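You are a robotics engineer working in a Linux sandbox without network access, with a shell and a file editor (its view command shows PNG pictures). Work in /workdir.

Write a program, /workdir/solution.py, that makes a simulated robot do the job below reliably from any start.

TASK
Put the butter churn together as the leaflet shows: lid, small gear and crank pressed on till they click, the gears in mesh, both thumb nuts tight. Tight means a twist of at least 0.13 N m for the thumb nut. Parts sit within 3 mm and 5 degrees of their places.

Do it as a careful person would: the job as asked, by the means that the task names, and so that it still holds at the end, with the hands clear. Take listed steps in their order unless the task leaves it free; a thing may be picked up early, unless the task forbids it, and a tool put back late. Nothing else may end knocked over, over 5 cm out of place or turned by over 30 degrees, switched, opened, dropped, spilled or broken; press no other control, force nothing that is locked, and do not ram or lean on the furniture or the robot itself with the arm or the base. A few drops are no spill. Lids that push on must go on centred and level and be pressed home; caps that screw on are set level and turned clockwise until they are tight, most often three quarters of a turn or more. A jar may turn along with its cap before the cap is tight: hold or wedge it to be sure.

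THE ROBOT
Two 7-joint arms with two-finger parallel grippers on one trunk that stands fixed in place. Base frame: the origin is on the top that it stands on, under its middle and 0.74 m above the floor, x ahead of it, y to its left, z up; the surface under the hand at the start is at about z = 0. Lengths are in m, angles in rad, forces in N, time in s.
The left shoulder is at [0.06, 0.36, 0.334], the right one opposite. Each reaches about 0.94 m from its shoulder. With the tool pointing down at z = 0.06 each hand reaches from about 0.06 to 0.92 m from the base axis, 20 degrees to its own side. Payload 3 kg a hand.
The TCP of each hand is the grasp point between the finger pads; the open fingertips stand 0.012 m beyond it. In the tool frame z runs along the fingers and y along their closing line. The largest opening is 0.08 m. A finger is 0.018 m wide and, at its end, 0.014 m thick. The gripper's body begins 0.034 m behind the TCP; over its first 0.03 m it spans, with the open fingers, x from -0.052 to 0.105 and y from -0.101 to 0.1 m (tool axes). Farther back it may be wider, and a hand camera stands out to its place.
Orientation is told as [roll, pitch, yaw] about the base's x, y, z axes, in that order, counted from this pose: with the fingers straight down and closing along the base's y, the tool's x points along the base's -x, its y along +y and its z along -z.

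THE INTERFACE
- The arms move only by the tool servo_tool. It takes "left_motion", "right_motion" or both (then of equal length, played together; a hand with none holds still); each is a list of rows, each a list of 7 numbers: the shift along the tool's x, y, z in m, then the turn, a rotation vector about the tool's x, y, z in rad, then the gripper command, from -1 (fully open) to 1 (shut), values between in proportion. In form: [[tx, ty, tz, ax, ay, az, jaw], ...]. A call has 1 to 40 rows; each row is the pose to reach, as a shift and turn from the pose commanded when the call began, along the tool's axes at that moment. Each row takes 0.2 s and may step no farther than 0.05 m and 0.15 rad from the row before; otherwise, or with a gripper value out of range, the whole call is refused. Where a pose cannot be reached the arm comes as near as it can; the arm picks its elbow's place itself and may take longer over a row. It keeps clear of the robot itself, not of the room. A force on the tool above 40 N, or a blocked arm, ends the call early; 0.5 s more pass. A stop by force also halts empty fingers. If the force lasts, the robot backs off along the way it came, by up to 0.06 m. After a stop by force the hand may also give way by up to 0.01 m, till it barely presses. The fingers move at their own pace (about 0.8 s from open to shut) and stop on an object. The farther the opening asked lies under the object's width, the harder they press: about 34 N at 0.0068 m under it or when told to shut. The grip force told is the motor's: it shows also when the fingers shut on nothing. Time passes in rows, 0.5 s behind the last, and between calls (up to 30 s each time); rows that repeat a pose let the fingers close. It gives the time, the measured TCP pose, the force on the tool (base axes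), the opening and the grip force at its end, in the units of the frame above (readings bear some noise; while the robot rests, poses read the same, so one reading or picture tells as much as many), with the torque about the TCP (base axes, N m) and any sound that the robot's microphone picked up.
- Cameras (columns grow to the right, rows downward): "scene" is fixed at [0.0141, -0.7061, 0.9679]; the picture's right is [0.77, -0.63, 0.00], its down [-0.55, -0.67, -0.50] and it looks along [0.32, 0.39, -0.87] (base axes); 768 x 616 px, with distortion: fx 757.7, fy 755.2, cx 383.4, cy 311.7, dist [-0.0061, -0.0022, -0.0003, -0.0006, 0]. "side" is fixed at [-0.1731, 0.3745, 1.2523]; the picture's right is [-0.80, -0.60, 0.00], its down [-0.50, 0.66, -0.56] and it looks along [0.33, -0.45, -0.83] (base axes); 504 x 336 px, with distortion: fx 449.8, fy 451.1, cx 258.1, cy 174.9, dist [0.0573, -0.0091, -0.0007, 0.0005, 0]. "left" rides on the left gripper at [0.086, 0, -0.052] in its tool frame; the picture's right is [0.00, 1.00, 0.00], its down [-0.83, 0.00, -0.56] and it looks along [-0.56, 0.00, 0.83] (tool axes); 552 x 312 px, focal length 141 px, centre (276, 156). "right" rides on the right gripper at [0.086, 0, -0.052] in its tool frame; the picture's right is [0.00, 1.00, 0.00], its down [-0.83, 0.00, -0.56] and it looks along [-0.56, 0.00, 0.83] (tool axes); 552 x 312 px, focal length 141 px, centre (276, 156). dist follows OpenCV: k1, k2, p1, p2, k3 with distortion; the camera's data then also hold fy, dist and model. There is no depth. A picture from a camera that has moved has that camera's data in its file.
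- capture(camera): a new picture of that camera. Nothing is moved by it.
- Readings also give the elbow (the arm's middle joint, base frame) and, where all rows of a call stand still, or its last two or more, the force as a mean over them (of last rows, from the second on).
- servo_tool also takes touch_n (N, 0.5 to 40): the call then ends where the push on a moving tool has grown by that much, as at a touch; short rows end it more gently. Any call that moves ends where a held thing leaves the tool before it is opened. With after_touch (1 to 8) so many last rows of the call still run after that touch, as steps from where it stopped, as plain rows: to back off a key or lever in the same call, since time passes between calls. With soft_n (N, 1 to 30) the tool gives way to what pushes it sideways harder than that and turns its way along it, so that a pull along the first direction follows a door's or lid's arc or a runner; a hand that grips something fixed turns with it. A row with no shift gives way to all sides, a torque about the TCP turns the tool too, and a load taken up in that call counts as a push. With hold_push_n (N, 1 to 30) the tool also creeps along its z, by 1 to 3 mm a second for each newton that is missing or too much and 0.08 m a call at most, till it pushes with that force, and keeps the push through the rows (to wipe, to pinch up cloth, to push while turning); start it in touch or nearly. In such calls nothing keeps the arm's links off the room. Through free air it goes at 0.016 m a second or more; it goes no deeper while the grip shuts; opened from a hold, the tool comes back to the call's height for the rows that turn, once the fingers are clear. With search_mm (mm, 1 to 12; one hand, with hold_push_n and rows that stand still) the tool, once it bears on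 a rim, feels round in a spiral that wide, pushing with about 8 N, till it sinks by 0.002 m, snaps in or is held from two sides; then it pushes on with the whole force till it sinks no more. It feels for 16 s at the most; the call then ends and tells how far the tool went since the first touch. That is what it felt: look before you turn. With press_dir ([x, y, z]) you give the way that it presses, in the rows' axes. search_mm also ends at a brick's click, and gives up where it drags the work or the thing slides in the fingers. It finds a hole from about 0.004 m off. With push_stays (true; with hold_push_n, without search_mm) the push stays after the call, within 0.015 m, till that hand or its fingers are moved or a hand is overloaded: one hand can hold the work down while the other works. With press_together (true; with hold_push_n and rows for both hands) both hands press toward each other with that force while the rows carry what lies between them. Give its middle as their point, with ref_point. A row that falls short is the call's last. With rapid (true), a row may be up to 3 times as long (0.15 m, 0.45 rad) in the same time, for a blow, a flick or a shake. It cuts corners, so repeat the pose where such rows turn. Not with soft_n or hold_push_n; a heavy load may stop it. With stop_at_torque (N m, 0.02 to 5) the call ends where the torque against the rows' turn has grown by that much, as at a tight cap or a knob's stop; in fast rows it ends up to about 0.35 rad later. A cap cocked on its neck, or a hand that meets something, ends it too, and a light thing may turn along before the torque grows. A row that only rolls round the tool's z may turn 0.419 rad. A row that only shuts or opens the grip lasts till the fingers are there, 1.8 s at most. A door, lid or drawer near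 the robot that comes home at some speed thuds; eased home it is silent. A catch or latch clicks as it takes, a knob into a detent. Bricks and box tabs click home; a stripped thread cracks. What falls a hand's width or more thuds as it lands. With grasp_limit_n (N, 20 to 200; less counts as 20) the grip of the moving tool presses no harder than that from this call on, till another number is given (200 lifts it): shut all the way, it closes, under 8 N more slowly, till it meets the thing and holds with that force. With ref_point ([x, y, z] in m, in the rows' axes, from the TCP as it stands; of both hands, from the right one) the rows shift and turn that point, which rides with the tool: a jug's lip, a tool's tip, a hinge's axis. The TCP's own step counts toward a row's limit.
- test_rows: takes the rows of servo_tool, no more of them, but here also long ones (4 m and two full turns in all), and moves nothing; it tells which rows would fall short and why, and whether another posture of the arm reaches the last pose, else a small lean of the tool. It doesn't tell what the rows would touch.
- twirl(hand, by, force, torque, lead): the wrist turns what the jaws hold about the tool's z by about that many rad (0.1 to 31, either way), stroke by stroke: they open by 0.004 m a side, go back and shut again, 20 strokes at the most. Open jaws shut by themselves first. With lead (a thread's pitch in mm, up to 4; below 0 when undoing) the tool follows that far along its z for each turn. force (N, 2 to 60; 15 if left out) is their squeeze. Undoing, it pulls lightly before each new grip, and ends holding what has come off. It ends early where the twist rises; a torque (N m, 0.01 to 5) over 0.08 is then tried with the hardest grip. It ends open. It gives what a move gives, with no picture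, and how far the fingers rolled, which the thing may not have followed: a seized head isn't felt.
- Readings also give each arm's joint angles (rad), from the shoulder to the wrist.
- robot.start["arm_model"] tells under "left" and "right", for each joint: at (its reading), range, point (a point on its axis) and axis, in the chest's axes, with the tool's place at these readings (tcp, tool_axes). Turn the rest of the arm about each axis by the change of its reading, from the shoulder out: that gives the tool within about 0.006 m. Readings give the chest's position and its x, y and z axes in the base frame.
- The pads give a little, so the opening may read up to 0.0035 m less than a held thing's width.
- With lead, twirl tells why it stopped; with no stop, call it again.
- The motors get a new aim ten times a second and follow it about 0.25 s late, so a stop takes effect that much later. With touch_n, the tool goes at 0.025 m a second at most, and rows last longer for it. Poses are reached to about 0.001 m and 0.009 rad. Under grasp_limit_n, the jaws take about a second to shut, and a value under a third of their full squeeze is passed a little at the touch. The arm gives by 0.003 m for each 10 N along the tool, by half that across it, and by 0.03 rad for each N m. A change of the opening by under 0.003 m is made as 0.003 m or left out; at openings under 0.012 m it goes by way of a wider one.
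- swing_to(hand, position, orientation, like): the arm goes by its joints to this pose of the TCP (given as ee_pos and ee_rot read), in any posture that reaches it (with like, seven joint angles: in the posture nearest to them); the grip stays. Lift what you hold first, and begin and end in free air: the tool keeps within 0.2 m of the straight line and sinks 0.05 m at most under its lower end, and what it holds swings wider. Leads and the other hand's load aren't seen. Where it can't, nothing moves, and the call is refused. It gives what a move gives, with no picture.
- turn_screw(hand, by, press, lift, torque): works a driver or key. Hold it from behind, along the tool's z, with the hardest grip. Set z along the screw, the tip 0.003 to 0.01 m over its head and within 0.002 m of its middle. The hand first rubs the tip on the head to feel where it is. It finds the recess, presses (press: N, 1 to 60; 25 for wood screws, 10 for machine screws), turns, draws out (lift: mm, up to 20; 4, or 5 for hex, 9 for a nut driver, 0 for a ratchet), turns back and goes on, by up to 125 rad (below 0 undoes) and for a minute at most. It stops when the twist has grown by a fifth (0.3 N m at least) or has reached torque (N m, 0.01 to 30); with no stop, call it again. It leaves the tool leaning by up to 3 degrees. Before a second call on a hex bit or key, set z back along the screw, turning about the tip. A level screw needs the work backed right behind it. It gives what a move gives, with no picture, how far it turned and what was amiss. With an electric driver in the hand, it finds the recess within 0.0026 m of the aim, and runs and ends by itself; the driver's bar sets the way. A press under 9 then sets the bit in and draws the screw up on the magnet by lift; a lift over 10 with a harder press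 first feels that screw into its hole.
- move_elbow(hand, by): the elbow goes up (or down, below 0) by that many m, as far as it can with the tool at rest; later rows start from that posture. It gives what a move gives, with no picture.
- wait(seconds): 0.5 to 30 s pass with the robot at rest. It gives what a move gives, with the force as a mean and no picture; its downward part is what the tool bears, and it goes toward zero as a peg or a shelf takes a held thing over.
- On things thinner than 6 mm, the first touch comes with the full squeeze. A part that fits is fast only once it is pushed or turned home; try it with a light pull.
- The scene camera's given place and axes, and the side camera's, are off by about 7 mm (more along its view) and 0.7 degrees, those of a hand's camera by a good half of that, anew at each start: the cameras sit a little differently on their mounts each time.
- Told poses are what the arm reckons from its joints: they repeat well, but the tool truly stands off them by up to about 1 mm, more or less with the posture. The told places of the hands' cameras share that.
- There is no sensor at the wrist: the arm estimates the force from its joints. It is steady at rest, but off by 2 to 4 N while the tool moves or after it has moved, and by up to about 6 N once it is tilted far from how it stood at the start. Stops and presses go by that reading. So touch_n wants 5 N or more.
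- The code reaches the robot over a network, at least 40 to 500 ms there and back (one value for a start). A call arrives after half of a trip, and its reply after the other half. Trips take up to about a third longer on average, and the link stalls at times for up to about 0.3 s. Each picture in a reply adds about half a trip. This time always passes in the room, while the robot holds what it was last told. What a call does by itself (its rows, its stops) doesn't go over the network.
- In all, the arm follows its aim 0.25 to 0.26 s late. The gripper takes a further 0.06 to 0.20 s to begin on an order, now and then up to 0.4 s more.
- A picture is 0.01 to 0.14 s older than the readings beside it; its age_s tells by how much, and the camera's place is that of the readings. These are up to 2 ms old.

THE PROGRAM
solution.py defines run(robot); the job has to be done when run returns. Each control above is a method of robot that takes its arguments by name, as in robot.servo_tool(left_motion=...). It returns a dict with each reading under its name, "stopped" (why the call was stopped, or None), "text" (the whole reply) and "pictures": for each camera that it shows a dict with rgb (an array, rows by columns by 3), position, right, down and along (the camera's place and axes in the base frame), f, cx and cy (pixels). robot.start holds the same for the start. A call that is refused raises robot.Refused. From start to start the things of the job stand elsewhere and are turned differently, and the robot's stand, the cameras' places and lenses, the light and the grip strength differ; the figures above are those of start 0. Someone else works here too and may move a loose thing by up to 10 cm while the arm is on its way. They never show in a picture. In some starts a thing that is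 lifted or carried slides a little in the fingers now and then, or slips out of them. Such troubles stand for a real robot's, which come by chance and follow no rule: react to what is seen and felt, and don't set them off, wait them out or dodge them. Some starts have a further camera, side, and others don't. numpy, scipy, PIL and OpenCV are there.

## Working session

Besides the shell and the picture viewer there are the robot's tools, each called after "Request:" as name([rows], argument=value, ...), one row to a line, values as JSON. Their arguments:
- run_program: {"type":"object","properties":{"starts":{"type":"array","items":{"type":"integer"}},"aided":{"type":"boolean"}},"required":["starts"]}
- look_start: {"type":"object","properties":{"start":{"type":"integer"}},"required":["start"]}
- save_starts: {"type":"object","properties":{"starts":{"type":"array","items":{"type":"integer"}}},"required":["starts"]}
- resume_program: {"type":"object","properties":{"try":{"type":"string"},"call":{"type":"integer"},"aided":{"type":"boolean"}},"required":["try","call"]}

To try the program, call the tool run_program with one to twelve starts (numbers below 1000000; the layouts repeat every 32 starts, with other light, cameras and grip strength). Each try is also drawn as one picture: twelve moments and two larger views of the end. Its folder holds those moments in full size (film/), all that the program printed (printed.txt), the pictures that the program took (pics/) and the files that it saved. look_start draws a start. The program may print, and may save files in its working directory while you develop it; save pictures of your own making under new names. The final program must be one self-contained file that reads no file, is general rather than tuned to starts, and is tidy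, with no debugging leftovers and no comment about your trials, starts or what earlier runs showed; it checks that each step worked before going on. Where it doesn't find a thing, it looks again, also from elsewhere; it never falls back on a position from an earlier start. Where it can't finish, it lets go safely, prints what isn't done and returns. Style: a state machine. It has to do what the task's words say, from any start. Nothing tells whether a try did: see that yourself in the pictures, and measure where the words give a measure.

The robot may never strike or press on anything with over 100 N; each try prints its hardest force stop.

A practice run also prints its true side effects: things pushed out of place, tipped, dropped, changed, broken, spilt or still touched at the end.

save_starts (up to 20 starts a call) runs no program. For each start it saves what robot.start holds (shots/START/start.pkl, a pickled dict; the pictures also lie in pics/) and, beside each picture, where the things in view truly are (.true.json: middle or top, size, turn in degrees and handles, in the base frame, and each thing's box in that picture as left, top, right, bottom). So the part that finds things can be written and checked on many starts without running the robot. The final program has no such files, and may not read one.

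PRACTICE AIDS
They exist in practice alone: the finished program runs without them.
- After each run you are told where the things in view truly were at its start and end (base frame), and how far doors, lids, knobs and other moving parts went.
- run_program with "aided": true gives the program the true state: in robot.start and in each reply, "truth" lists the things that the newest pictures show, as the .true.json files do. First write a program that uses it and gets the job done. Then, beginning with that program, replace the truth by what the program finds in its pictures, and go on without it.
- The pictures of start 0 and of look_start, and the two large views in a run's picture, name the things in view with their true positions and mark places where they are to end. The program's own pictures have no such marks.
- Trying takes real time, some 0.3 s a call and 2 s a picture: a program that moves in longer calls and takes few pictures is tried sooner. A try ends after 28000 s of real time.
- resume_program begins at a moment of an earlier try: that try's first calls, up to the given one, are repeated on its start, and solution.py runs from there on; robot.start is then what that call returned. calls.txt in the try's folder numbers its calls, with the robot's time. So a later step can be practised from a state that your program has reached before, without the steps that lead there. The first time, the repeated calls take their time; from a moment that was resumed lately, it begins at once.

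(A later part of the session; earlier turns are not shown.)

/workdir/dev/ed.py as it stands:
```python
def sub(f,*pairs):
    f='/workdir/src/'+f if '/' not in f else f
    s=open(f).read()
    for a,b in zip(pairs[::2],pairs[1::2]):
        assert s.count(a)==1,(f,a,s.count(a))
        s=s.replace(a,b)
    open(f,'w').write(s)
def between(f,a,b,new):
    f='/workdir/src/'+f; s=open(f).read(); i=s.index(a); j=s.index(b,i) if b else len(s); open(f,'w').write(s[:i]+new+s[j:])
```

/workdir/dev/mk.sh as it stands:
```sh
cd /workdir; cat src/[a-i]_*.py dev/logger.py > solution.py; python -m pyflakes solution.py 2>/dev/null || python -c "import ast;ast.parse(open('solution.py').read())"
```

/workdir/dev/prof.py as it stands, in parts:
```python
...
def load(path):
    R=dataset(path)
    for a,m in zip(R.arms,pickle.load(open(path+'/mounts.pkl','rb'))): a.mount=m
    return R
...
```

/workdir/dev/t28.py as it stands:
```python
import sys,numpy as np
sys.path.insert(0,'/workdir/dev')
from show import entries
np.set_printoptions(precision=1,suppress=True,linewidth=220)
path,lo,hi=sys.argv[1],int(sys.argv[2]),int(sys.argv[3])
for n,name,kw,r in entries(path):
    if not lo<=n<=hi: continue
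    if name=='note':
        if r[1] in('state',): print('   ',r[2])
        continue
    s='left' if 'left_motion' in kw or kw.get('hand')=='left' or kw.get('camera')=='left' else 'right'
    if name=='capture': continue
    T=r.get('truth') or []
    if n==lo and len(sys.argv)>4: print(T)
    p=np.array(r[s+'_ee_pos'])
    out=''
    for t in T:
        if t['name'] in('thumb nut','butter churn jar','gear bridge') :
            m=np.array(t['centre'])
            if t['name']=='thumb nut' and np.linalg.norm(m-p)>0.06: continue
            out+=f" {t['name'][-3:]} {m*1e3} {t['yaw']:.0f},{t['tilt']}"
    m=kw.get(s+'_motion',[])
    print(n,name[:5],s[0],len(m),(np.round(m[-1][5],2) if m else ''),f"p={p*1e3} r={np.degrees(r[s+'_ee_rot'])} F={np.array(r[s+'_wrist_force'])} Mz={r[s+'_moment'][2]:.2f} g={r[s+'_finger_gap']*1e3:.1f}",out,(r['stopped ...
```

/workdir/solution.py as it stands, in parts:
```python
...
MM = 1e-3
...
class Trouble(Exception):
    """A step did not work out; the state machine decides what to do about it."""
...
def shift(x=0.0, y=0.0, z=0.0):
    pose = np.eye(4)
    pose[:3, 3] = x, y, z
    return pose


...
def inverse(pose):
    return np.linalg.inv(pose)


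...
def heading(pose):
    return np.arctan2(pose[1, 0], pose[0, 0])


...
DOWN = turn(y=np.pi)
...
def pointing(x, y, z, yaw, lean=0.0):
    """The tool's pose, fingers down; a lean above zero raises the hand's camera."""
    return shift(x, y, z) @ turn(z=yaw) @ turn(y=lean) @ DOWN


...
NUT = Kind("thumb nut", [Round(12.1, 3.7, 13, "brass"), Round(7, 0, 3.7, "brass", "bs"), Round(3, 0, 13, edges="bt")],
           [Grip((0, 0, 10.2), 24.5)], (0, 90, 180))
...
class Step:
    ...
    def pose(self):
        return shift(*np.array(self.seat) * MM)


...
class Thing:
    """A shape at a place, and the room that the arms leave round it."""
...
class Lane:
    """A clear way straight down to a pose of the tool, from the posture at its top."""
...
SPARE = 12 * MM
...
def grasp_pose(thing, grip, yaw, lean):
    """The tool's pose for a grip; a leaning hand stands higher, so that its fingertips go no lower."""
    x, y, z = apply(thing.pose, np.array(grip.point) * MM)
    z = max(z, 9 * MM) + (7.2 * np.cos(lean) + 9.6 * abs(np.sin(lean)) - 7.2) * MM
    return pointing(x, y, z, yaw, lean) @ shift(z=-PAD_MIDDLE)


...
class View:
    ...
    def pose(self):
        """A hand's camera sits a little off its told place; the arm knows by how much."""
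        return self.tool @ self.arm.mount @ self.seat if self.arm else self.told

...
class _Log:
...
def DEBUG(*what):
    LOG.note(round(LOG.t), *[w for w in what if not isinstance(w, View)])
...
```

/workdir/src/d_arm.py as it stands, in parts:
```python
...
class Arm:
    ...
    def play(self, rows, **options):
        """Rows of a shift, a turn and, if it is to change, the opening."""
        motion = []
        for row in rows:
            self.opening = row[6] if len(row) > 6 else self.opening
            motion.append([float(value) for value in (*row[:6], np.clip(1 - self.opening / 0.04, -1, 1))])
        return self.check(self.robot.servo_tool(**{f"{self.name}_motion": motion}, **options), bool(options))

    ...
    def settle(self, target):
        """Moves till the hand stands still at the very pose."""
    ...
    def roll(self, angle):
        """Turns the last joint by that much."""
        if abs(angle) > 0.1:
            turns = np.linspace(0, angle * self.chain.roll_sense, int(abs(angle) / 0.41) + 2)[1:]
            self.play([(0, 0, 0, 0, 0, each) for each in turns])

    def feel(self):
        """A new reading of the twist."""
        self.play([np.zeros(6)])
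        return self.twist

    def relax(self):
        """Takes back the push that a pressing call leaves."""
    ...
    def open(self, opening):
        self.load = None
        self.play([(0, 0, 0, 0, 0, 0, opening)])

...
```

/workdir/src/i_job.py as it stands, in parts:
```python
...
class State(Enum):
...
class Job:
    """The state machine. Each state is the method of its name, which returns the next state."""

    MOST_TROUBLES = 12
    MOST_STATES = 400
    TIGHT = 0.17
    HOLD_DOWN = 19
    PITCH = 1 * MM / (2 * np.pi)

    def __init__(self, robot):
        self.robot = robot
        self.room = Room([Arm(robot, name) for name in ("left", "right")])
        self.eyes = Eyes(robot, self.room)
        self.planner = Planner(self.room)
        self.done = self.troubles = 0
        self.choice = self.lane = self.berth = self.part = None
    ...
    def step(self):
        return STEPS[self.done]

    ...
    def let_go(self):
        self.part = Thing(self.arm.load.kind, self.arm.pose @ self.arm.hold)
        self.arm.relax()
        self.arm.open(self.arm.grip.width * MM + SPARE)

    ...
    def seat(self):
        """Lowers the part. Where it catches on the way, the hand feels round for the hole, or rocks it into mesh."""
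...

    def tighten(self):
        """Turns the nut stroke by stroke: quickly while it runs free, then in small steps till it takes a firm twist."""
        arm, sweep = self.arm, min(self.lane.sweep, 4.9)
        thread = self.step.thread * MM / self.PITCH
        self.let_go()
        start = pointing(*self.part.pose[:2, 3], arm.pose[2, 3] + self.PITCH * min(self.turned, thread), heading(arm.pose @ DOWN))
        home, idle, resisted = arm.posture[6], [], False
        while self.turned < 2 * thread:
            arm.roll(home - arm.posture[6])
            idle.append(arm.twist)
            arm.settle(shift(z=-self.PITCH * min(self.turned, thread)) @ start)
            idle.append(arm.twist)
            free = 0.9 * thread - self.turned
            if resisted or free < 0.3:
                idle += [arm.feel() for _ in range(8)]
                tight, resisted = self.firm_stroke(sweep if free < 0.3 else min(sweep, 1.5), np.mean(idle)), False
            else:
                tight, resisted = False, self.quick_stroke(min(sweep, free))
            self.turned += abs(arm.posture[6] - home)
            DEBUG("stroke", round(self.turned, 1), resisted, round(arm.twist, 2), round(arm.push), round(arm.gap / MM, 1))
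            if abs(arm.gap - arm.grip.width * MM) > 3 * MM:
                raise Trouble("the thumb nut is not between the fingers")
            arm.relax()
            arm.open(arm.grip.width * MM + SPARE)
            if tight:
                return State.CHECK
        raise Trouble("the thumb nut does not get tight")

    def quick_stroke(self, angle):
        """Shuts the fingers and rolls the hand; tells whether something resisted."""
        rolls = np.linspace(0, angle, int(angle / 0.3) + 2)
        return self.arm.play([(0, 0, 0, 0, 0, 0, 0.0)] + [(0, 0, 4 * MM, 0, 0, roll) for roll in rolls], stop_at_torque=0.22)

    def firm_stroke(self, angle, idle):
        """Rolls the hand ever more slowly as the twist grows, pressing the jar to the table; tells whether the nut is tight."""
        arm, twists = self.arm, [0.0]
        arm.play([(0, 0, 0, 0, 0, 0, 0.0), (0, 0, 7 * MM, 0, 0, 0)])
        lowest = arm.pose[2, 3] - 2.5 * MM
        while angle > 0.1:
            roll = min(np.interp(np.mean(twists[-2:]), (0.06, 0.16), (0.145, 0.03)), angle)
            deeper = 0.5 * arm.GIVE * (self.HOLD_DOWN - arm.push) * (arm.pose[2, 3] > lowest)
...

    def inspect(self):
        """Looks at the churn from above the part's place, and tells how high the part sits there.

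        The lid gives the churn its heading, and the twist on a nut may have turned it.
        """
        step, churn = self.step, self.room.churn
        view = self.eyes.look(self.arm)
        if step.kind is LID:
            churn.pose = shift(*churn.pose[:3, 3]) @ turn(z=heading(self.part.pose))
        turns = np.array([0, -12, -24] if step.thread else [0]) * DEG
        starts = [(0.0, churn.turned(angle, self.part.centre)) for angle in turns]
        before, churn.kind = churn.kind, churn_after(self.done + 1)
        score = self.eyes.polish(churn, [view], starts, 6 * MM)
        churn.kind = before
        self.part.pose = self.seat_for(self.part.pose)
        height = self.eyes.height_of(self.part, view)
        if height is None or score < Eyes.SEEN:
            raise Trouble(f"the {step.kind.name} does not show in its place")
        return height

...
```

View /workdir/dev/m.png

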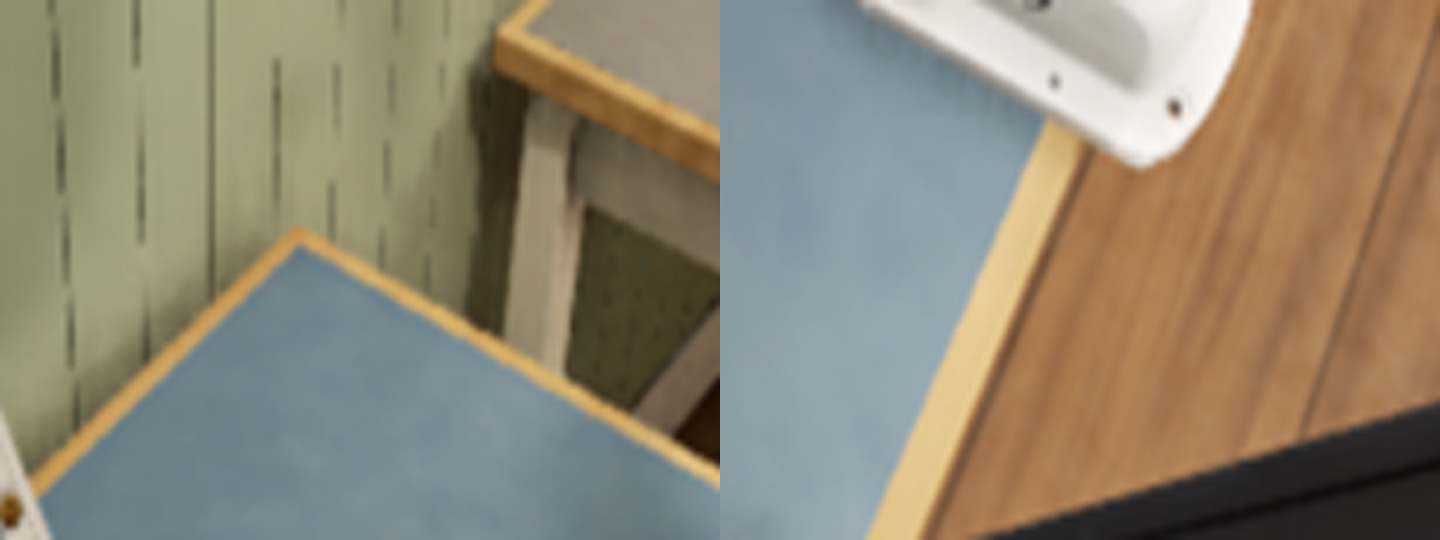

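```bash
cd /workdir; ls dev; grep -l "resum" dev/*.py | head; sed -n 555,560p runs/024_start108/calls.txt | cut -c1-200; head -5 runs/024_start108/calls.txt | cut -c1-200; grep -n "" runs/024_start102/calls.txt | sed -n 255,260p | cut -c1-200
```

```text
a.png
aid.py
b.png
ba.py
cal.py
cam.py
col.py
contacts.pkl
ds.py
ed.py
ex1.py
ex10.py
ex11.py
ex12.py
ex2.py
ex3.py
ex4.py
ex5.py
ex6.py
ex7.py
ex8.py
ex9.py
fing.pkl
fing.py
fing2.py
fing3.py
fing4.py
fing5.py
fingV.pkl
fitmast.py
fitmast2.py
fitmast3.py
fitmast4.py
held.py
kin.py
lay.py
lay2.py
lib0.py
load.py
logger.py
m.png
m0.png
m1.png
m2.png
m3.png
meas.py
meas2.py
meas3.py
mk.sh
mont.py
ov.py
plantest.py
prof.py
prof2.py
pt.sh
runlog.py
show.py
sim.py
sv1.py
t1.py
t10.py
t11.py
t12.py
t13.py
t14.py
t15.py
t16.py
t17.py
t18.py
t19.py
t2.py
t20.py
t21.py
t22.py
t23.py
t24.py
t25.py
t26.py
t27.py
t28.py
t29.py
t3.py
t30.py
t31.py
t4.py
t5.py
t6.py
t7.py
t8.py
t9.py
tab.py
tab2.py
tab3.py
tables.pkl
tones.pkl
tones.py
truth.py
555 881.0 s capture
556 883.6 s servo_tool
557 886.0 s servo_tool
558 887.1 s servo_tool
559 888.2 s servo_tool
560 890.5 s servo_tool
1 1.7 s servo_tool
2 2.6 s servo_tool
3 6.2 s swing_to
4 8.0 s swing_to
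5 8.1 s capture
255:255 415.1 s servo_tool
256:256 418.1 s servo_tool
257:257 419.3 s servo_tool
258:258 420.2 s servo_tool
259:259 421.2 s servo_tool
260:260 425.9 s servo_tool
```

```bash
cd /workdir; cat > /tmp/e1.py <<'E'
exec(open('/workdir/dev/ed.py').read())
between('i_job.py','    def tighten(self):','    def inspect(self):','''    def tighten(self):
        """Turns the nut in long strokes while it runs free, then in short ones till two running end in a firm twist."""
        arm, thread = self.arm, self.step.thread * MM / self.PITCH
        self.let_go()
        down = Thing(NUT, shift(*self.part.pose[:2, 3], self.step.seat[2] * MM + 1.5 * MM))
        start, home = grasp_pose(down, arm.grip, heading(arm.pose @ DOWN), 0.0), arm.posture[6]
        twists, resisted = [0.0, 0.0], False
        while min(twists[-2:]) < self.TIGHT:
            if self.turned > 1.6 * thread:
                raise Trouble("the thumb nut does not get tight")
            arm.roll(home - arm.posture[6])
            arm.settle(start)
            free = 0.88 * thread - self.turned
            if free > 0.3 and not resisted:
                twist, resisted = self.stroke(min(self.lane.sweep, 4.9, free), 0.3, 4 * MM, stop_at_torque=0.22)
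            else:
                twist, resisted = self.stroke(0.15 if twists[-1] > self.TIGHT else 0.3, 0.075, 10 * MM)
            twists.append(twist)
            resisted |= twist > self.TIGHT / 2
        return State.CHECK

    def stroke(self, angle, pace, depth, **options):
        """Shuts the fingers, bears down so that the jar stays put, rolls the hand and lets go.

        Tells the twist that the fingers held at the end, and whether the stroke was cut short. The reading has an
        error that changes with every move of the arm, so the twist is what it loses as the fingers open.
        """
        arm, before = self.arm, self.arm.posture[6]
        rolls = np.linspace(0, angle, int(angle / pace) + 2)
        stopped = arm.play([(0, 0, 0, 0, 0, 0, 0.0)] + [(0, 0, depth, 0, 0, roll) for roll in rolls], **options)
        self.turned += abs(arm.posture[6] - before)
        gap, twist = arm.gap, arm.twist
        DEBUG("push", round(arm.push), round(arm.pose[2, 3] / MM, 1))
        arm.open(arm.grip.width * MM + SPARE)
        twist -= arm.twist
        DEBUG("stroke", round(self.turned, 1), stopped, round(twist, 2), round(gap / MM, 1), round(arm.pose[2, 3] / MM, 1))
        if not stopped:
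            arm.play([(0, 0, -depth, 0, 0, 0)])
        if abs(gap - arm.grip.width * MM) > 2 * MM:
            raise Trouble("the thumb nut is not between the fingers")
        return twist, stopped

''')
sub('i_job.py','    TIGHT = 0.17\n    HOLD_DOWN = 19\n','    TIGHT = 0.16\n')
sub('d_arm.py','''    def feel(self):
        """A new reading of the twist."""
        self.play([np.zeros(6)])
        return self.twist

''','')
E
cat dev/ed.py; python /tmp/e1.py; cat > dev/ex13.py <<'E'

class _Resumed:
    def __init__(s, r, path):
        s.r = r; s.Refused = r.Refused
        s.start = dict(r.start); e = _pk.load(open(path + '/log.pkl', 'rb'))[3]
        s.start['arm_model'] = e['arm_model']; s.start['pictures'] = {}
        s.start.setdefault('chest position', e['chest position'])
    def __getattr__(s, n): return getattr(s.r, n)
def run(robot):
    global LOG
    LOG = _Log(_Resumed(robot, '/workdir/runs/024_start102'))
    job = Job(LOG); arm = min(job.room.arms, key=lambda a: a.pose[2, 3]); job.done = 7
    arm.grip = NUT.grips[0]; arm.hold = inverse(grasp_pose(Thing(NUT, np.eye(4)), arm.grip, 0, 0)); arm.load = Thing(NUT, np.eye(4)); arm.opening = 0
    job.lane = Lane(arm, arm.pose, arm.pose, arm.posture, 0, 0, 4.9)
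    job.tighten()
    start = pointing(*job.part.pose[:2, 3], 0.1875, heading(arm.pose @ DOWN))
    for depth, angle in ((10, .15), (10, .3), (4, .3), (7, .3), (13, .3), (10, .6)):
        arm.settle(pointing(*start[:3, 3], heading(arm.pose @ DOWN)))
        DEBUG('test', depth, angle); job.stroke(angle, 0.075, depth * MM)
E
bash dev/mk.sh; cat dev/ex13.py >> solution.py
```

```text
def sub(f,*pairs):
    f='/workdir/src/'+f if '/' not in f else f
    s=open(f).read()
    for a,b in zip(pairs[::2],pairs[1::2]):
        assert s.count(a)==1,(f,a,s.count(a))
        s=s.replace(a,b)
    open(f,'w').write(s)
def between(f,a,b,new):
    f='/workdir/src/'+f; s=open(f).read(); i=s.index(a); j=s.index(b,i) if b else len(s); open(f,'w').write(s[:i]+new+s[j:])
```

Request:
resume_program(try="024_start102", call=257, aided=true)

```text
start 102: the program ran to its end; ended at 657 s after 164 calls; force stops 0; side effects: none; picture: runs/025_start102/film.png
truly, at the start (base frame, m): butter churn jar middle [0.178, -0.098, 0.063], turned -36.0 degrees; maple paddle middle [0.426, 0.084, 0.074], turned 94.0 degrees; large gear middle [0.451, -0.06, 0.029], turned 93.0 degrees; gear bridge middle [0.195, -0.265, 0.005], turned -65.0 degrees; black sleeve middle [0.469, 0.34, 0.016], turned 43.0 degrees; black sleeve middle [0.152, 0.188, 0.016], turned 152.0 degrees; butter churn lid middle [0.404, -0.244, 0.034], turned 127.0 degrees; small gear middle [0.516, 0.254, 0.008], turned 149.0 degrees; thumb nut middle [0.273, -0.379, 0.007], turned 134.0 degrees; thumb nut middle [0.291, -0.47, 0.007], turned 121.0 degrees; butter churn crank middle [0.485, -0.433, 0.012], turned 143.0 degrees; butter churn leaflet middle [0.648, -0.047, 0.133], turned -90.0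 degrees
truly, at the end (base frame, m): butter churn jar middle [0.201, -0.11, 0.063], turned -71.0 degrees; maple paddle middle [0.202, -0.11, 0.082], turned 5.0 degrees; large gear middle [0.218, -0.142, 0.171], turned 67.0 degrees; gear bridge middle [0.211, -0.128, 0.167], turned -153.0 degrees; black sleeve middle [0.164, -0.13, 0.146], turned -136.0 degrees; black sleeve middle [0.24, -0.091, 0.146], turned 172.0 degrees; butter churn lid middle [0.201, -0.11, 0.151], turned -153.0 degrees; small gear middle [0.202, -0.11, 0.151], turned 46.0 degrees; thumb nut middle [0.273, -0.379, 0.007], turned 134.0 degrees; thumb nut middle [0.164, -0.129, 0.178], turned 85.0 degrees; butter churn crank middle [0.485, -0.433, 0.012], turned 143.0 degrees
```

```bash
cd /workdir; python dev/show.py runs/025_start102 "push,stroke,test" | sed 's/push/\npush/g' | cut -c1-200;  python dev/t28.py runs/025_start102 0 200 | cut -c1-210 | sed -n '1,12p;100,170p'
```

```text
 
push 6 186.7; stroke 4.9 False 0.02 23.9 186.7; 
push 7 187.2; stroke 9.7 False -0.03 23.6 187.2; 
push 7 186.6; stroke 14.6 False 0.0 23.8 186.6; 
push 7 186.6; stroke 19.4 False -0.02 24.0 186.5; 
push 5 186.6; stroke 24.3 False -0.1 23.4 186.5; 
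push 7 186.6; stroke 29.1 False -0.02 23.8 186.5; 
push 8 186.9; stroke 33.1 False 0.0 23.8 186.8; 
push 20 186.5; stroke 33.4 False -0.03 23.9 186.5; 
push 18 186.9; stroke 33.7 False 0.02 23.4 186.9; 
push 18 186.8; stroke 34.0 False 0.01 24.0 186.8; 
push 22 185.9; stroke 34.3 False -0.03 23.4 185.8; 
push 20 187.1; stroke 34.6 False 0.01 23.9 187.0; 
push 19 186.0; stroke 34.9 False 0.01 23.5 186.0; 
push 20 186.6; stroke 35.2 False -0.03 23.9 186.6; 
push 18 186.0; stroke 35.4 False 0.02 23.5 185.9; 
push 20 186.5; stroke 35.7 False -0.02 23.9 186.4; 
push 18 185.4; stroke 36.0 False 0.02 23.4 185.3; 
push 20 186.7; stroke 36.3 False 0.02 23.9 186.6; 
push 18 185.8; stroke 36.6 False -0.06 23.5 185.7; 
push 19 187.1; stroke 36.9 False 0.02 23.9 187.1; 
push 17 185.4; stroke 37.2 False 0.04 23.5 185.3; 
push 22 186.7; stroke 37.5 False 0.06 23.9 186.5; 
push 19 185.2; stroke 37.8 False -0.04 23.4 185.1; 
push 16 184.4; stroke 38.0 False 0.03 23.5 184.3; 
push 16 184.5; stroke 38.3 False 0.09 23.8 184.3; 
push 17 185.3; stroke 38.6 False 0.45 23.6 185.2; 
push 17 184.5; stroke 38.7 False 0.3 23.4 184.4; test 10 0.15; 
push 16 185.4; stroke 38.9 False 0.31 23.6 185.4; test 10 0.3; 
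push 14 184.6; stroke 39.2 False 0.32 23.6 184.5; test 4 0.3; 
push 5 186.8; stroke 39.4 False 0.25 23.5 186.7; test 7 0.3; 
push 15 187.3; stroke 39.7 False 0.27 23.6 187.2; test 13 0.3; 
push 21 184.3; stroke 40.0 False 0.22 23.9 184.2; test 10 0.6; 
push 18 184.5; stroke 40.6 False 0.17 23.5 184.5;
0 start r 0  p=[ 330.  -826.1  619.7] r=[  0.   -0.1 -59.8] F=[-0.9 -0.9  1.2] Mz=0.04 g=36.3  jar [178. -99.  63.] -35,0 dge [ 196. -108.  166.] -117,4 stopped in row 3 (left ha
1 servo l 1 0.0 p=[ 159.1 -136.3  192.2] r=[ 0.3 -0.2  3.2] F=[1.1 0.8 0.4] Mz=-0.18 g=37.0  jar [178. -99.  63.] -35,0 dge [ 196. -108.  166.] -117,4 nut [ 159. -136.  184.] 153,0 
2 servo l 2 0.0 p=[ 159.2 -136.4  187.5] r=[-0.2 -0.1  3.2] F=[0.8 1.  0.4] Mz=-0.01 g=37.0  jar [178. -99.  63.] -35,0 dge [ 196. -108.  166.] -117,4 nut [ 159. -136.  184.] 153,0 
3 servo l 19 4.9 p=[ 158.9 -136.4  186.7] r=[ 0.2  0.2 82.6] F=[-1.1  2.5  5.7] Mz=-0.05 g=23.9  jar [178. -99.  63.] -35,0 dge [ 196. -108.  166.] -117,5 nut [ 159. -136.  183.] -127,0 
4 servo l 1 0.0 p=[ 158.9 -136.4  186.7] r=[ 0.2  0.2 82.6] F=[-0.8 -0.6 -1. ] Mz=-0.07 g=36.9  jar [178. -99.  63.] -35,0 dge [ 196. -108.  166.] -117,5 nut [ 159. -136.  183.] -127,0 
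5 servo l 1 0.0 p=[ 159.  -136.3  187.6] r=[ 0.2  0.3 82.6] F=[-0.5 -0.4 -1.7] Mz=-0.13 g=36.9  jar [178. -99.  63.] -35,0 dge [ 196. -108.  166.] -117,5 nut [ 159. -136.  183.] -127,0 
6 servo l 12 -4.87 p=[ 159.3 -136.   187.1] r=[ 0.1 -0.2  1.9] F=[-1.  0.  1.] Mz=-0.13 g=36.9  jar [178. -99.  63.] -35,0 dge [ 196. -108.  166.] -117,5 nut [ 159. -136.  183.] -127,0 
7 servo l 2 -0.02 p=[ 159.5 -135.9  188.3] r=[-0.3  0.4  2.5] F=[-0.5  0.9  0.3] Mz=-0.11 g=36.9  jar [178. -99.  63.] -35,0 dge [ 196. -108.  166.] -117,5 nut [ 159. -136.  183.] -127,0 
8 servo l 2 -0.01 p=[ 158.8 -137.   187.1] r=[0.1 0.1 3.4] F=[-0.4  2.   0.1] Mz=-0.05 g=36.9  jar [178. -99.  63.] -35,0 dge [ 196. -108.  166.] -117,5 nut [ 159. -136.  183.] -127,0 
9 servo l 2 0.0 p=[ 158.9 -135.7  187.1] r=[ 0.1 -0.5  3.4] F=[0.2 1.  0.3] Mz=0.03 g=36.9  jar [178. -99.  63.] -35,0 dge [ 196. -108.  166.] -117,5 nut [ 159. -136.  183.] -127,0 
10 servo l 19 4.9 p=[ 159.1 -136.7  187.2] r=[-0.1  0.1 82.5] F=[-1.1 -0.3  7. ] Mz=0.07 g=23.6  jar [178. -99.  63.] -35,0 dge [ 196. -108.  165.] -117,5 nut [ 159. -136.  182.] -50,0 
11 servo l 1 0.0 p=[ 159.1 -136.6  187.2] r=[-0.1  0.1 82.5] F=[ 0.  -0.3 -2.2] Mz=0.10 g=36.6  jar [178. -99.  63.] -35,0 dge [ 196. -108.  165.] -117,5 nut [ 159. -136.  182.] -50,0 
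99 servo l 1 -0.25 p=[ 159.6 -136.6  187.7] r=[-0.1 -0.1  0.5] F=[ 0.5  0.3 -1.5] Mz=-0.14 g=36.5  jar [174. -99.  63.] -36,0 dge [ 193. -108.  167.] -117,0 nut [ 155. -136.  178.] -151,0 
100 servo l 2 -0.05 p=[ 159.4 -135.9  187.7] r=[-0.1 -0.1  2.8] F=[ 1.   0.5 -1.1] Mz=-0.01 g=36.5  jar [174. -99.  63.] -36,0 dge [ 193. -108.  167.] -117,0 nut [ 155. -136.  178.] -151,0 
101 servo l 7 0.3 p=[ 159.2 -137.7  187.1] r=[ -0.2  -0.4 -14.1] F=[ 0.5  1.3 18.6] Mz=0.04 g=23.9  jar [174. -99.  63.] -36,0 dge [ 193. -108.  167.] -117,0 nut [ 155. -136.  178.] -168,0 
102 servo l 1 0.0 p=[ 159.1 -137.5  187.1] r=[ -0.2  -0.4 -14. ] F=[ 0.8  1.3 -1.1] Mz=0.02 g=36.9  jar [174. -99.  63.] -36,0 dge [ 192. -108.  167.] -117,0 nut [ 155. -136.  178.] -168,0 
103 servo l 1 0.0 p=[ 159.4 -135.5  187.5] r=[ -0.2  -0.4 -14. ] F=[ 0.9  0.3 -0.6] Mz=-0.02 g=36.9  jar [174. -99.  63.] -36,0 dge [ 192. -108.  167.] -117,0 nut [ 155. -136.  178.] -168,0 
104 servo l 1 -0.25 p=[ 159.6 -136.   187.9] r=[ 0.2 -0.3  0.2] F=[ 0.3  0.8 -1.3] Mz=0.00 g=36.9  jar [174. -99.  63.] -36,0 dge [ 192. -108.  167.] -117,0 nut [ 155. -136.  178.] -168,0 
105 servo l 2 -0.05 p=[ 158.7 -136.1  187.5] r=[-0.1  0.   3.3] F=[ 0.6  1.5 -1.9] Mz=-0.07 g=36.9  jar [174. -99.  63.] -36,0 dge [ 192. -108.  167.] -117,0 nut [ 155. -136.  178.] -168,0 
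106 servo l 7 0.3 p=[ 158.8 -137.6  185.4] r=[ -0.4   0.  -13.8] F=[-0.1  1.3 17. ] Mz=0.02 g=23.5  jar [174. -99.  63.] -36,0 dge [ 192. -108.  167.] -117,0 nut [ 155. -136.  178.] 180,0 
107 servo l 1 0.0 p=[ 158.8 -137.5  185.3] r=[ -0.4   0.  -13.8] F=[ 1.4  0.9 -1.8] Mz=-0.02 g=36.4  jar [174. -99.  63.] -36,0 dge [ 192. -108.  167.] -117,0 nut [ 155. -136.  178.] 180,0 
108 servo l 1 0.0 p=[ 158.8 -136.2  187.6] r=[ -0.4   0.  -13.8] F=[ 1.2  1.3 -2.3] Mz=-0.10 g=36.4  jar [174. -99.  63.] -36,0 dge [ 192. -108.  167.] -117,0 nut [ 155. -136.  178.] 180,0 
109 servo l 1 -0.25 p=[ 159.  -135.4  187.5] r=[-0.1  0.   0.7] F=[ 1.7  0.1 -1.5] Mz=-0.14 g=36.4  jar [174. -99.  63.] -36,0 dge [ 192. -108.  167.] -117,0 nut [ 155. -136.  178.] 180,0 
110 servo l 2 -0.04 p=[ 158.7 -136.6  187.5] r=[-0.1  0.   3.1] F=[ 1.4  0.7 -0.8] Mz=0.07 g=36.4  jar [174. -99.  63.] -36,0 dge [ 192. -108.  167.] -117,0 nut [ 155. -136.  178.] 180,0 
111 servo l 7 0.3 p=[ 158.9 -138.2  186.7] r=[ -0.2   0.  -13.8] F=[-0.9  5.  22. ] Mz=-0.01 g=23.9  jar [174. -99.  63.] -36,0 dge [ 192. -109.  167.] -117,0 nut [ 155. -137.  178.] 162,0 
112 servo l 1 0.0 p=[ 158.8 -137.7  186.5] r=[ -0.2   0.  -13.8] F=[ 0.9 -1.1 -0.2] Mz=-0.07 g=36.9  jar [174. -99.  63.] -36,0 dge [ 192. -108.  167.] -117,0 nut [ 155. -136.  178.] 162,0 
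113 servo l 1 0.0 p=[ 159.  -136.6  187.5] r=[ -0.2   0.  -14.3] F=[ 0.7 -1.1 -0.8] Mz=-0.06 g=36.9  jar [174. -99.  63.] -36,0 dge [ 192. -108.  167.] -117,0 nut [ 155. -136.  178.] 162,0 
114 servo l 1 -0.26 p=[ 159.  -136.6  187.3] r=[-0.2  0.   0.8] F=[ 0.2 -0.7 -2.5] Mz=-0.10 g=36.9  jar [174. -99.  63.] -36,0 dge [ 192. -108.  167.] -117,0 nut [ 155. -136.  178.] 162,0 
115 servo l 2 -0.04 p=[ 159.  -136.7  187.3] r=[ 0.3 -0.1  3. ] F=[ 1.4 -0.2 -1.6] Mz=0.02 g=36.9  jar [174. -99.  63.] -36,0 dge [ 192. -108.  167.] -117,0 nut [ 155. -136.  178.] 162,0 
116 servo l 7 0.3 p=[ 159.  -138.   185.2] r=[  0.1   0.2 -14.1] F=[ 0.5  4.5 18.8] Mz=-0.03 g=23.4  jar [174. -99.  63.] -36,0 dge [ 192. -108.  167.] -117,0 nut [ 155. -137.  178.] 150,0 
117 servo l 1 0.0 p=[ 158.9 -137.9  185.1] r=[  0.    0.2 -14.1] F=[ 2.9 -0.4 -0.5] Mz=0.01 g=36.4  jar [174. -99.  63.] -36,0 dge [ 192. -108.  167.] -117,0 nut [ 155. -137.  178.] 150,0 
118 servo l 1 0.0 p=[ 159.  -136.8  187.4] r=[  0.    0.1 -14.1] F=[ 1.7 -0.4 -1.2] Mz=-0.13 g=36.4  jar [174. -99.  63.] -36,0 dge [ 192. -108.  167.] -117,0 nut [ 155. -137.  178.] 150,0 
119 servo l 1 -0.25 p=[ 159.  -136.8  187.2] r=[0.  0.1 0.5] F=[ 0.5  0.1 -0.8] Mz=-0.01 g=36.4  jar [174. -99.  63.] -36,0 dge [ 192. -108.  167.] -117,0 nut [ 155. -137.  178.] 150,0 
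120 servo l 2 -0.05 p=[ 159.1 -135.8  187.8] r=[0.  0.1 2.8] F=[ 1.1  0.  -0.8] Mz=-0.06 g=36.4  jar [174. -99.  63.] -36,0 dge [ 192. -108.  167.] -117,0 nut [ 155. -137.  178.] 150,0 
121 servo l 7 0.3 p=[ 159.3 -138.   184.4] r=[ -0.1   0.2 -14. ] F=[-0.9  2.5 16.4] Mz=0.01 g=23.5  jar [174. -99.  63.] -36,0 dge [ 192. -108.  167.] -117,0 nut [ 154. -137.  178.] 148,0 
122 servo l 1 0.0 p=[ 159.3 -137.9  184.3] r=[ -0.1   0.2 -14.1] F=[ 2.1  2.1 -0.6] Mz=-0.02 g=36.5  jar [174. -99.  63.] -36,0 dge [ 192. -108.  167.] -117,0 nut [ 154. -136.  178.] 148,0 
123 servo l 1 0.0 p=[ 159.6 -136.   187.5] r=[ -0.1   0.1 -14.1] F=[ 1.7  1.6 -0.7] Mz=0.02 g=36.5  jar [174. -99.  63.] -36,0 dge [ 192. -108.  167.] -117,0 nut [ 154. -136.  178.] 148,0 
124 servo l 1 -0.26 p=[ 158.9 -135.9  187.6] r=[0.2 0.2 0.8] F=[ 0.2  2.  -1.1] Mz=-0.08 g=36.5  jar [174. -99.  63.] -36,0 dge [ 192. -108.  167.] -117,0 nut [ 154. -136.  178.] 148,0 
125 servo l 2 -0.04 p=[ 160.  -135.7  187.3] r=[-0.1 -0.3  3.1] F=[-1.6  1.  -1.7] Mz=0.02 g=36.5  jar [174. -99.  63.] -36,0 dge [ 192. -108.  167.] -117,0 nut [ 154. -136.  178.] 148,0 
126 servo l 2 -0.0 p=[ 158.7 -136.7  188.1] r=[0.  0.2 3.1] F=[-0.3  1.7 -1.5] Mz=-0.08 g=36.5  jar [174. -99.  63.] -36,0 dge [ 192. -108.  167.] -117,0 nut [ 154. -136.  178.] 148,0 
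127 servo l 2 -0.0 p=[ 158.7 -136.2  187.8] r=[-0.1 -0.3  3.1] F=[-0.7  1.2 -1. ] Mz=0.03 g=36.5  jar [174. -99.  63.] -36,0 dge [ 192. -108.  167.] -117,0 nut [ 154. -136.  178.] 148,0 
128 servo l 7 0.3 p=[ 159.1 -137.8  184.5] r=[ -0.1  -0.4 -13.8] F=[-1.4  0.4 15.9] Mz=0.21 g=23.8  jar [174. -99.  63.] -36,0 dge [ 192. -108.  167.] -117,0 nut [ 154. -137.  178.] 141,0 
129 servo l 1 0.0 p=[ 159.1 -137.7  184.3] r=[ -0.1  -0.3 -13.8] F=[-0.1  0.6 -0.8] Mz=0.12 g=36.9  jar [174. -99.  63.] -36,0 dge [ 192. -108.  167.] -117,0 nut [ 154. -136.  178.] 141,0 
130 servo l 1 0.0 p=[ 159.1 -136.3  187.7] r=[ -0.1  -0.4 -13.8] F=[ 0.6  0.2 -2. ] Mz=-0.09 g=36.9  jar [174. -99.  63.] -36,0 dge [ 192. -108.  167.] -117,0 nut [ 154. -136.  178.] 141,0 
131 servo l 1 -0.24 p=[ 159.1 -136.3  187.4] r=[-0.1 -0.3  0. ] F=[ 1.5  0.2 -2. ] Mz=0.02 g=36.9  jar [174. -99.  63.] -36,0 dge [ 192. -108.  167.] -117,0 nut [ 154. -136.  178.] 141,0 
132 servo l 2 -0.06 p=[ 158.7 -136.1  187.3] r=[-0.1  0.1  2.9] F=[ 1.   0.2 -1.6] Mz=-0.03 g=36.9  jar [174. -99.  63.] -36,0 dge [ 192. -108.  167.] -117,0 nut [ 154. -136.  178.] 141,0 
133 servo l 7 0.3 p=[ 158.8 -137.8  185.3] r=[ -0.2   0.1 -13.8] F=[-1.   2.9 17.1] Mz=0.37 g=23.6  jar [174. -99.  63.] -36,0 dge [ 192. -109.  167.] -118,0 nut [ 154. -136.  178.] 128,0 
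134 servo l 1 0.0 p=[ 158.7 -137.6  185.2] r=[ -0.2   0.2 -13.7] F=[ 1.2  2.8 -1.3] Mz=-0.08 g=36.6  jar [174. -99.  63.] -36,0 dge [ 192. -108.  167.] -118,0 nut [ 154. -136.  178.] 128,0 
135 servo l 1 0.0 p=[ 158.7 -136.2  186.9] r=[  0.3   0.2 -14.2] F=[ 0.2  2.  -0.4] Mz=-0.16 g=36.6  jar [174. -99.  63.] -36,0 dge [ 192. -108.  167.] -118,0 nut [ 154. -136.  178.] 128,0 
136 servo l 1 -0.25 p=[ 159.1 -136.2  187.8] r=[0.3 0.2 0.3] F=[-0.2  0.8 -1.2] Mz=0.00 g=36.6  jar [174. -99.  63.] -36,0 dge [ 192. -108.  167.] -118,0 nut [ 154. -136.  178.] 128,0 
137 servo l 2 -0.05 p=[ 159.2 -135.8  187.4] r=[-0.2  0.3  3. ] F=[ 0.   0.2 -1.6] Mz=-0.09 g=36.6  jar [174. -99.  63.] -36,0 dge [ 192. -108.  167.] -118,0 nut [ 154. -136.  178.] 128,0 
138 servo l 5 0.15 p=[ 159.6 -137.1  184.5] r=[-0.3  0.  -5.1] F=[-0.2  2.3 16.6] Mz=0.18 g=23.4  jar [174. -99.  63.] -36,0 dge [ 192. -109.  167.] -118,0 nut [ 154. -136.  178.] 128,0 
139 servo l 1 0.0 p=[ 159.6 -137.   184.4] r=[-0.2  0.  -5.2] F=[0.8 0.8 0.5] Mz=-0.12 g=36.4  jar [174. -99.  63.] -36,0 dge [ 192. -108.  167.] -118,0 nut [ 154. -136.  178.] 128,0 
140 servo l 1 0.0 p=[ 159.8 -136.2  187. ] r=[-0.3  0.  -5.8] F=[0.5 2.1 0.1] Mz=-0.02 g=36.4  jar [174. -99.  63.] -36,0 dge [ 192. -108.  167.] -118,0 nut [ 154. -136.  178.] 128,0 
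141 servo l 2 0.0 p=[ 158.7 -136.1  187. ] r=[ 0.2  0.  -5.7] F=[1.2 2.1 0.1] Mz=-0.09 g=36.4  jar [174. -99.  63.] -36,0 dge [ 192. -108.  167.] -118,0 nut [ 154. -136.  178.] 128,0 
142 servo l 5 0.15 p=[ 158.7 -137.6  185.4] r=[ -0.3  -0.1 -13.5] F=[-1.6  1.3 16.2] Mz=0.27 g=23.6  jar [174. -99.  63.] -36,0 dge [ 192. -109.  167.] -118,0 nut [ 154. -136.  178.] 126,0 
143 servo l 1 0.0 p=[ 158.5 -137.4  185.4] r=[ -0.2   0.  -13.4] F=[ 0.1  0.4 -1.1] Mz=-0.04 g=36.6  jar [174. -99.  63.] -36,0 dge [ 192. -109.  167.] -118,0 nut [ 154. -136.  178.] 126,0 
144 servo l 1 0.0 p=[ 158.8 -136.3  187.6] r=[  0.2   0.  -13.9] F=[ 0.4  0.7 -2. ] Mz=-0.13 g=36.6  jar [174. -99.  63.] -36,0 dge [ 192. -109.  167.] -118,0 nut [ 154. -136.  178.] 126,0 
145 servo l 2 -0.0 p=[ 158.7 -136.2  187.4] r=[  0.2   0.  -13.9] F=[ 0.4  0.6 -1.8] Mz=-0.14 g=36.6  jar [174. -99.  63.] -36,0 dge [ 192. -109.  167.] -118,0 nut [ 154. -136.  178.] 126,0 
146 servo l 7 0.3 p=[ 158.  -138.7  184.6] r=[ -0.3  -0.4 -30.9] F=[-1.1 -2.1 13.5] Mz=0.18 g=23.6  jar [174. -99.  63.] -37,0 dge [ 192. -108.  167.] -118,0 nut [ 154. -136.  178.] 126,0 
147 servo l 1 0.0 p=[ 158.  -138.7  184.5] r=[ -0.2  -0.3 -30.9] F=[ 1.4  2.5 -1.4] Mz=-0.14 g=36.7  jar [174. -99.  63.] -37,0 dge [ 192. -108.  167.] -118,0 nut [ 154. -136.  178.] 126,0 
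148 servo l 1 0.0 p=[ 159.3 -135.9  187. ] r=[ -0.2  -0.4 -31.4] F=[ 0.9  2.5 -1.5] Mz=-0.07 g=36.7  jar [174. -99.  63.] -37,0 dge [ 192. -108.  167.] -118,0 nut [ 154. -136.  178.] 126,0 
149 servo l 2 -0.0 p=[ 158.4 -136.1  187.6] r=[  0.    0.3 -31.4] F=[ 1.2  2.9 -2. ] Mz=-0.10 g=36.7  jar [174. -99.  63.] -37,0 dge [ 192. -108.  167.] -118,0 nut [ 154. -136.  178.] 126,0 
150 servo l 7 0.3 p=[ 157.9 -136.6  186.8] r=[ -0.1   0.6 -47.9] F=[-2.   1.3  5.2] Mz=0.19 g=23.5  jar [177. -97.  63.] -41,0 dge [ 194. -108.  167.] -123,0 nut [ 154. -132.  178.] 120,0 
151 servo l 1 0.0 p=[ 157.9 -136.4  186.7] r=[  0.    0.7 -47.9] F=[ 1.3  1.3 -1.7] Mz=-0.06 g=36.5  jar [177. -97.  63.] -41,0 dge [ 194. -107.  167.] -123,0 nut [ 154. -132.  178.] 120,0 
152 servo l 1 0.0 p=[ 158.7 -136.4  187.8] r=[  0.    0.7 -48.4] F=[ 1.2  1.4 -1.1] Mz=-0.02 g=36.5  jar [177. -97.  63.] -41,0 dge [ 194. -107.  167.] -123,0 nut [ 154. -132.  178.] 120,0 
153 servo l 2 0.0 p=[ 158.9 -135.7  188. ] r=[ -0.1   0.  -48.4] F=[ 1.1  0.9 -0.5] Mz=0.02 g=36.5  jar [177. -97.  63.] -41,0 dge [ 194. -107.  167.] -123,0 nut [ 154. -132.  178.] 120,0 
154 servo l 7 0.3 p=[ 160.2 -137.3  187.3] r=[  0.   -0.4 -64.9] F=[ 1.4  2.5 15.2] Mz=0.15 g=23.6  jar [ 189. -103.   63.] -55,0 dge [ 203. -118.  167.] -137,0 nut [ 158. -132.  178.] 105,0 
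155 servo l 1 0.0 p=[ 160.1 -137.1  187.2] r=[  0.   -0.4 -64.9] F=[-0.3  1.6 -0.8] Mz=-0.12 g=36.6  jar [ 189. -103.   63.] -56,0 dge [ 203. -118.  167.] -138,0 nut [ 158. -132.  178.] 105,0 
156 servo l 1 0.0 p=[ 159.3 -136.   187.3] r=[  0.   -0.4 -65.7] F=[ 0.4  1.6 -0.8] Mz=-0.08 g=36.6  jar [ 189. -103.   63.] -56,0 dge [ 203. -118.  167.] -138,0 nut [ 158. -132.  178.] 105,0 
157 servo l 2 -0.0 p=[ 159.4 -136.2  188.2] r=[  0.3   0.1 -65.7] F=[ 0.7  1.4 -1. ] Mz=-0.07 g=36.6  jar [ 189. -103.   63.] -56,0 dge [ 203. -118.  167.] -138,0 nut [ 158. -132.  178.] 105,0 
158 servo l 7 0.3 p=[ 159.5 -139.   184.3] r=[  0.   -0.3 -82.7] F=[ 0.3  0.7 21.3] Mz=0.19 g=23.9  jar [ 192. -106.   63.] -60,0 dge [ 205. -122.  167.] -142,0 nut [ 159. -132.  178.] 99,0 
159 servo l 1 0.0 p=[ 159.3 -138.8  184.2] r=[  0.   -0.2 -82.8] F=[ 1.5  1.4 -0.9] Mz=-0.03 g=36.9  jar [ 192. -106.   63.] -60,0 dge [ 205. -122.  167.] -142,0 nut [ 158. -132.  178.] 99,0 
160 servo l 1 0.0 p=[ 159.3 -136.   187.8] r=[  0.1   0.3 -82.8] F=[ 2.3  0.8 -1.8] Mz=-0.24 g=36.9  jar [ 192. -106.   63.] -60,0 dge [ 205. -122.  167.] -142,0 nut [ 158. -132.  178.] 99,0 
161 servo l 2 -0.0 p=[ 159.3 -135.9  187.8] r=[  0.   -0.2 -82.8] F=[ 2.1  0.8 -1.7] Mz=-0.18 g=36.9  jar [ 192. -106.   63.] -60,0 dge [ 205. -122.  167.] -142,0 nut [ 158. -132.  178.] 99,0 
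162 servo l 11 0.6 p=[ 160.5 -136.9  184.5] r=[   0.1   -0.1 -117.1] F=[ 2.6  8.2 17.5] Mz=0.16 g=23.5  jar [ 202. -110.   63.] -71,1 dge [ 211. -129.  167.] -153,1 nut [ 164. -130.  178.] 85,1 
163 servo l 1 0.0 p=[ 160.8 -135.9  184.5] r=[   0.1   -0.1 -116.7] F=[ 1.2  0.9 -0.3] Mz=-0.01 g=36.5  jar [ 201. -110.   63.] -71,0 dge [ 211. -128.  167.] -153,0 nut [ 164. -129.  178.] 85,0 
164 servo l 1 0.0 p=[ 158.7 -136.6  187.6] r=[   0.1   -0.1 -117.2] F=[ 1.9  1.2 -1.3] Mz=-0.07 g=36.5  jar [ 201. -110.   63.] -71,0 dge [ 211. -128.  167.] -153,0 nut [ 164. -129.  178.] 85,0 
```

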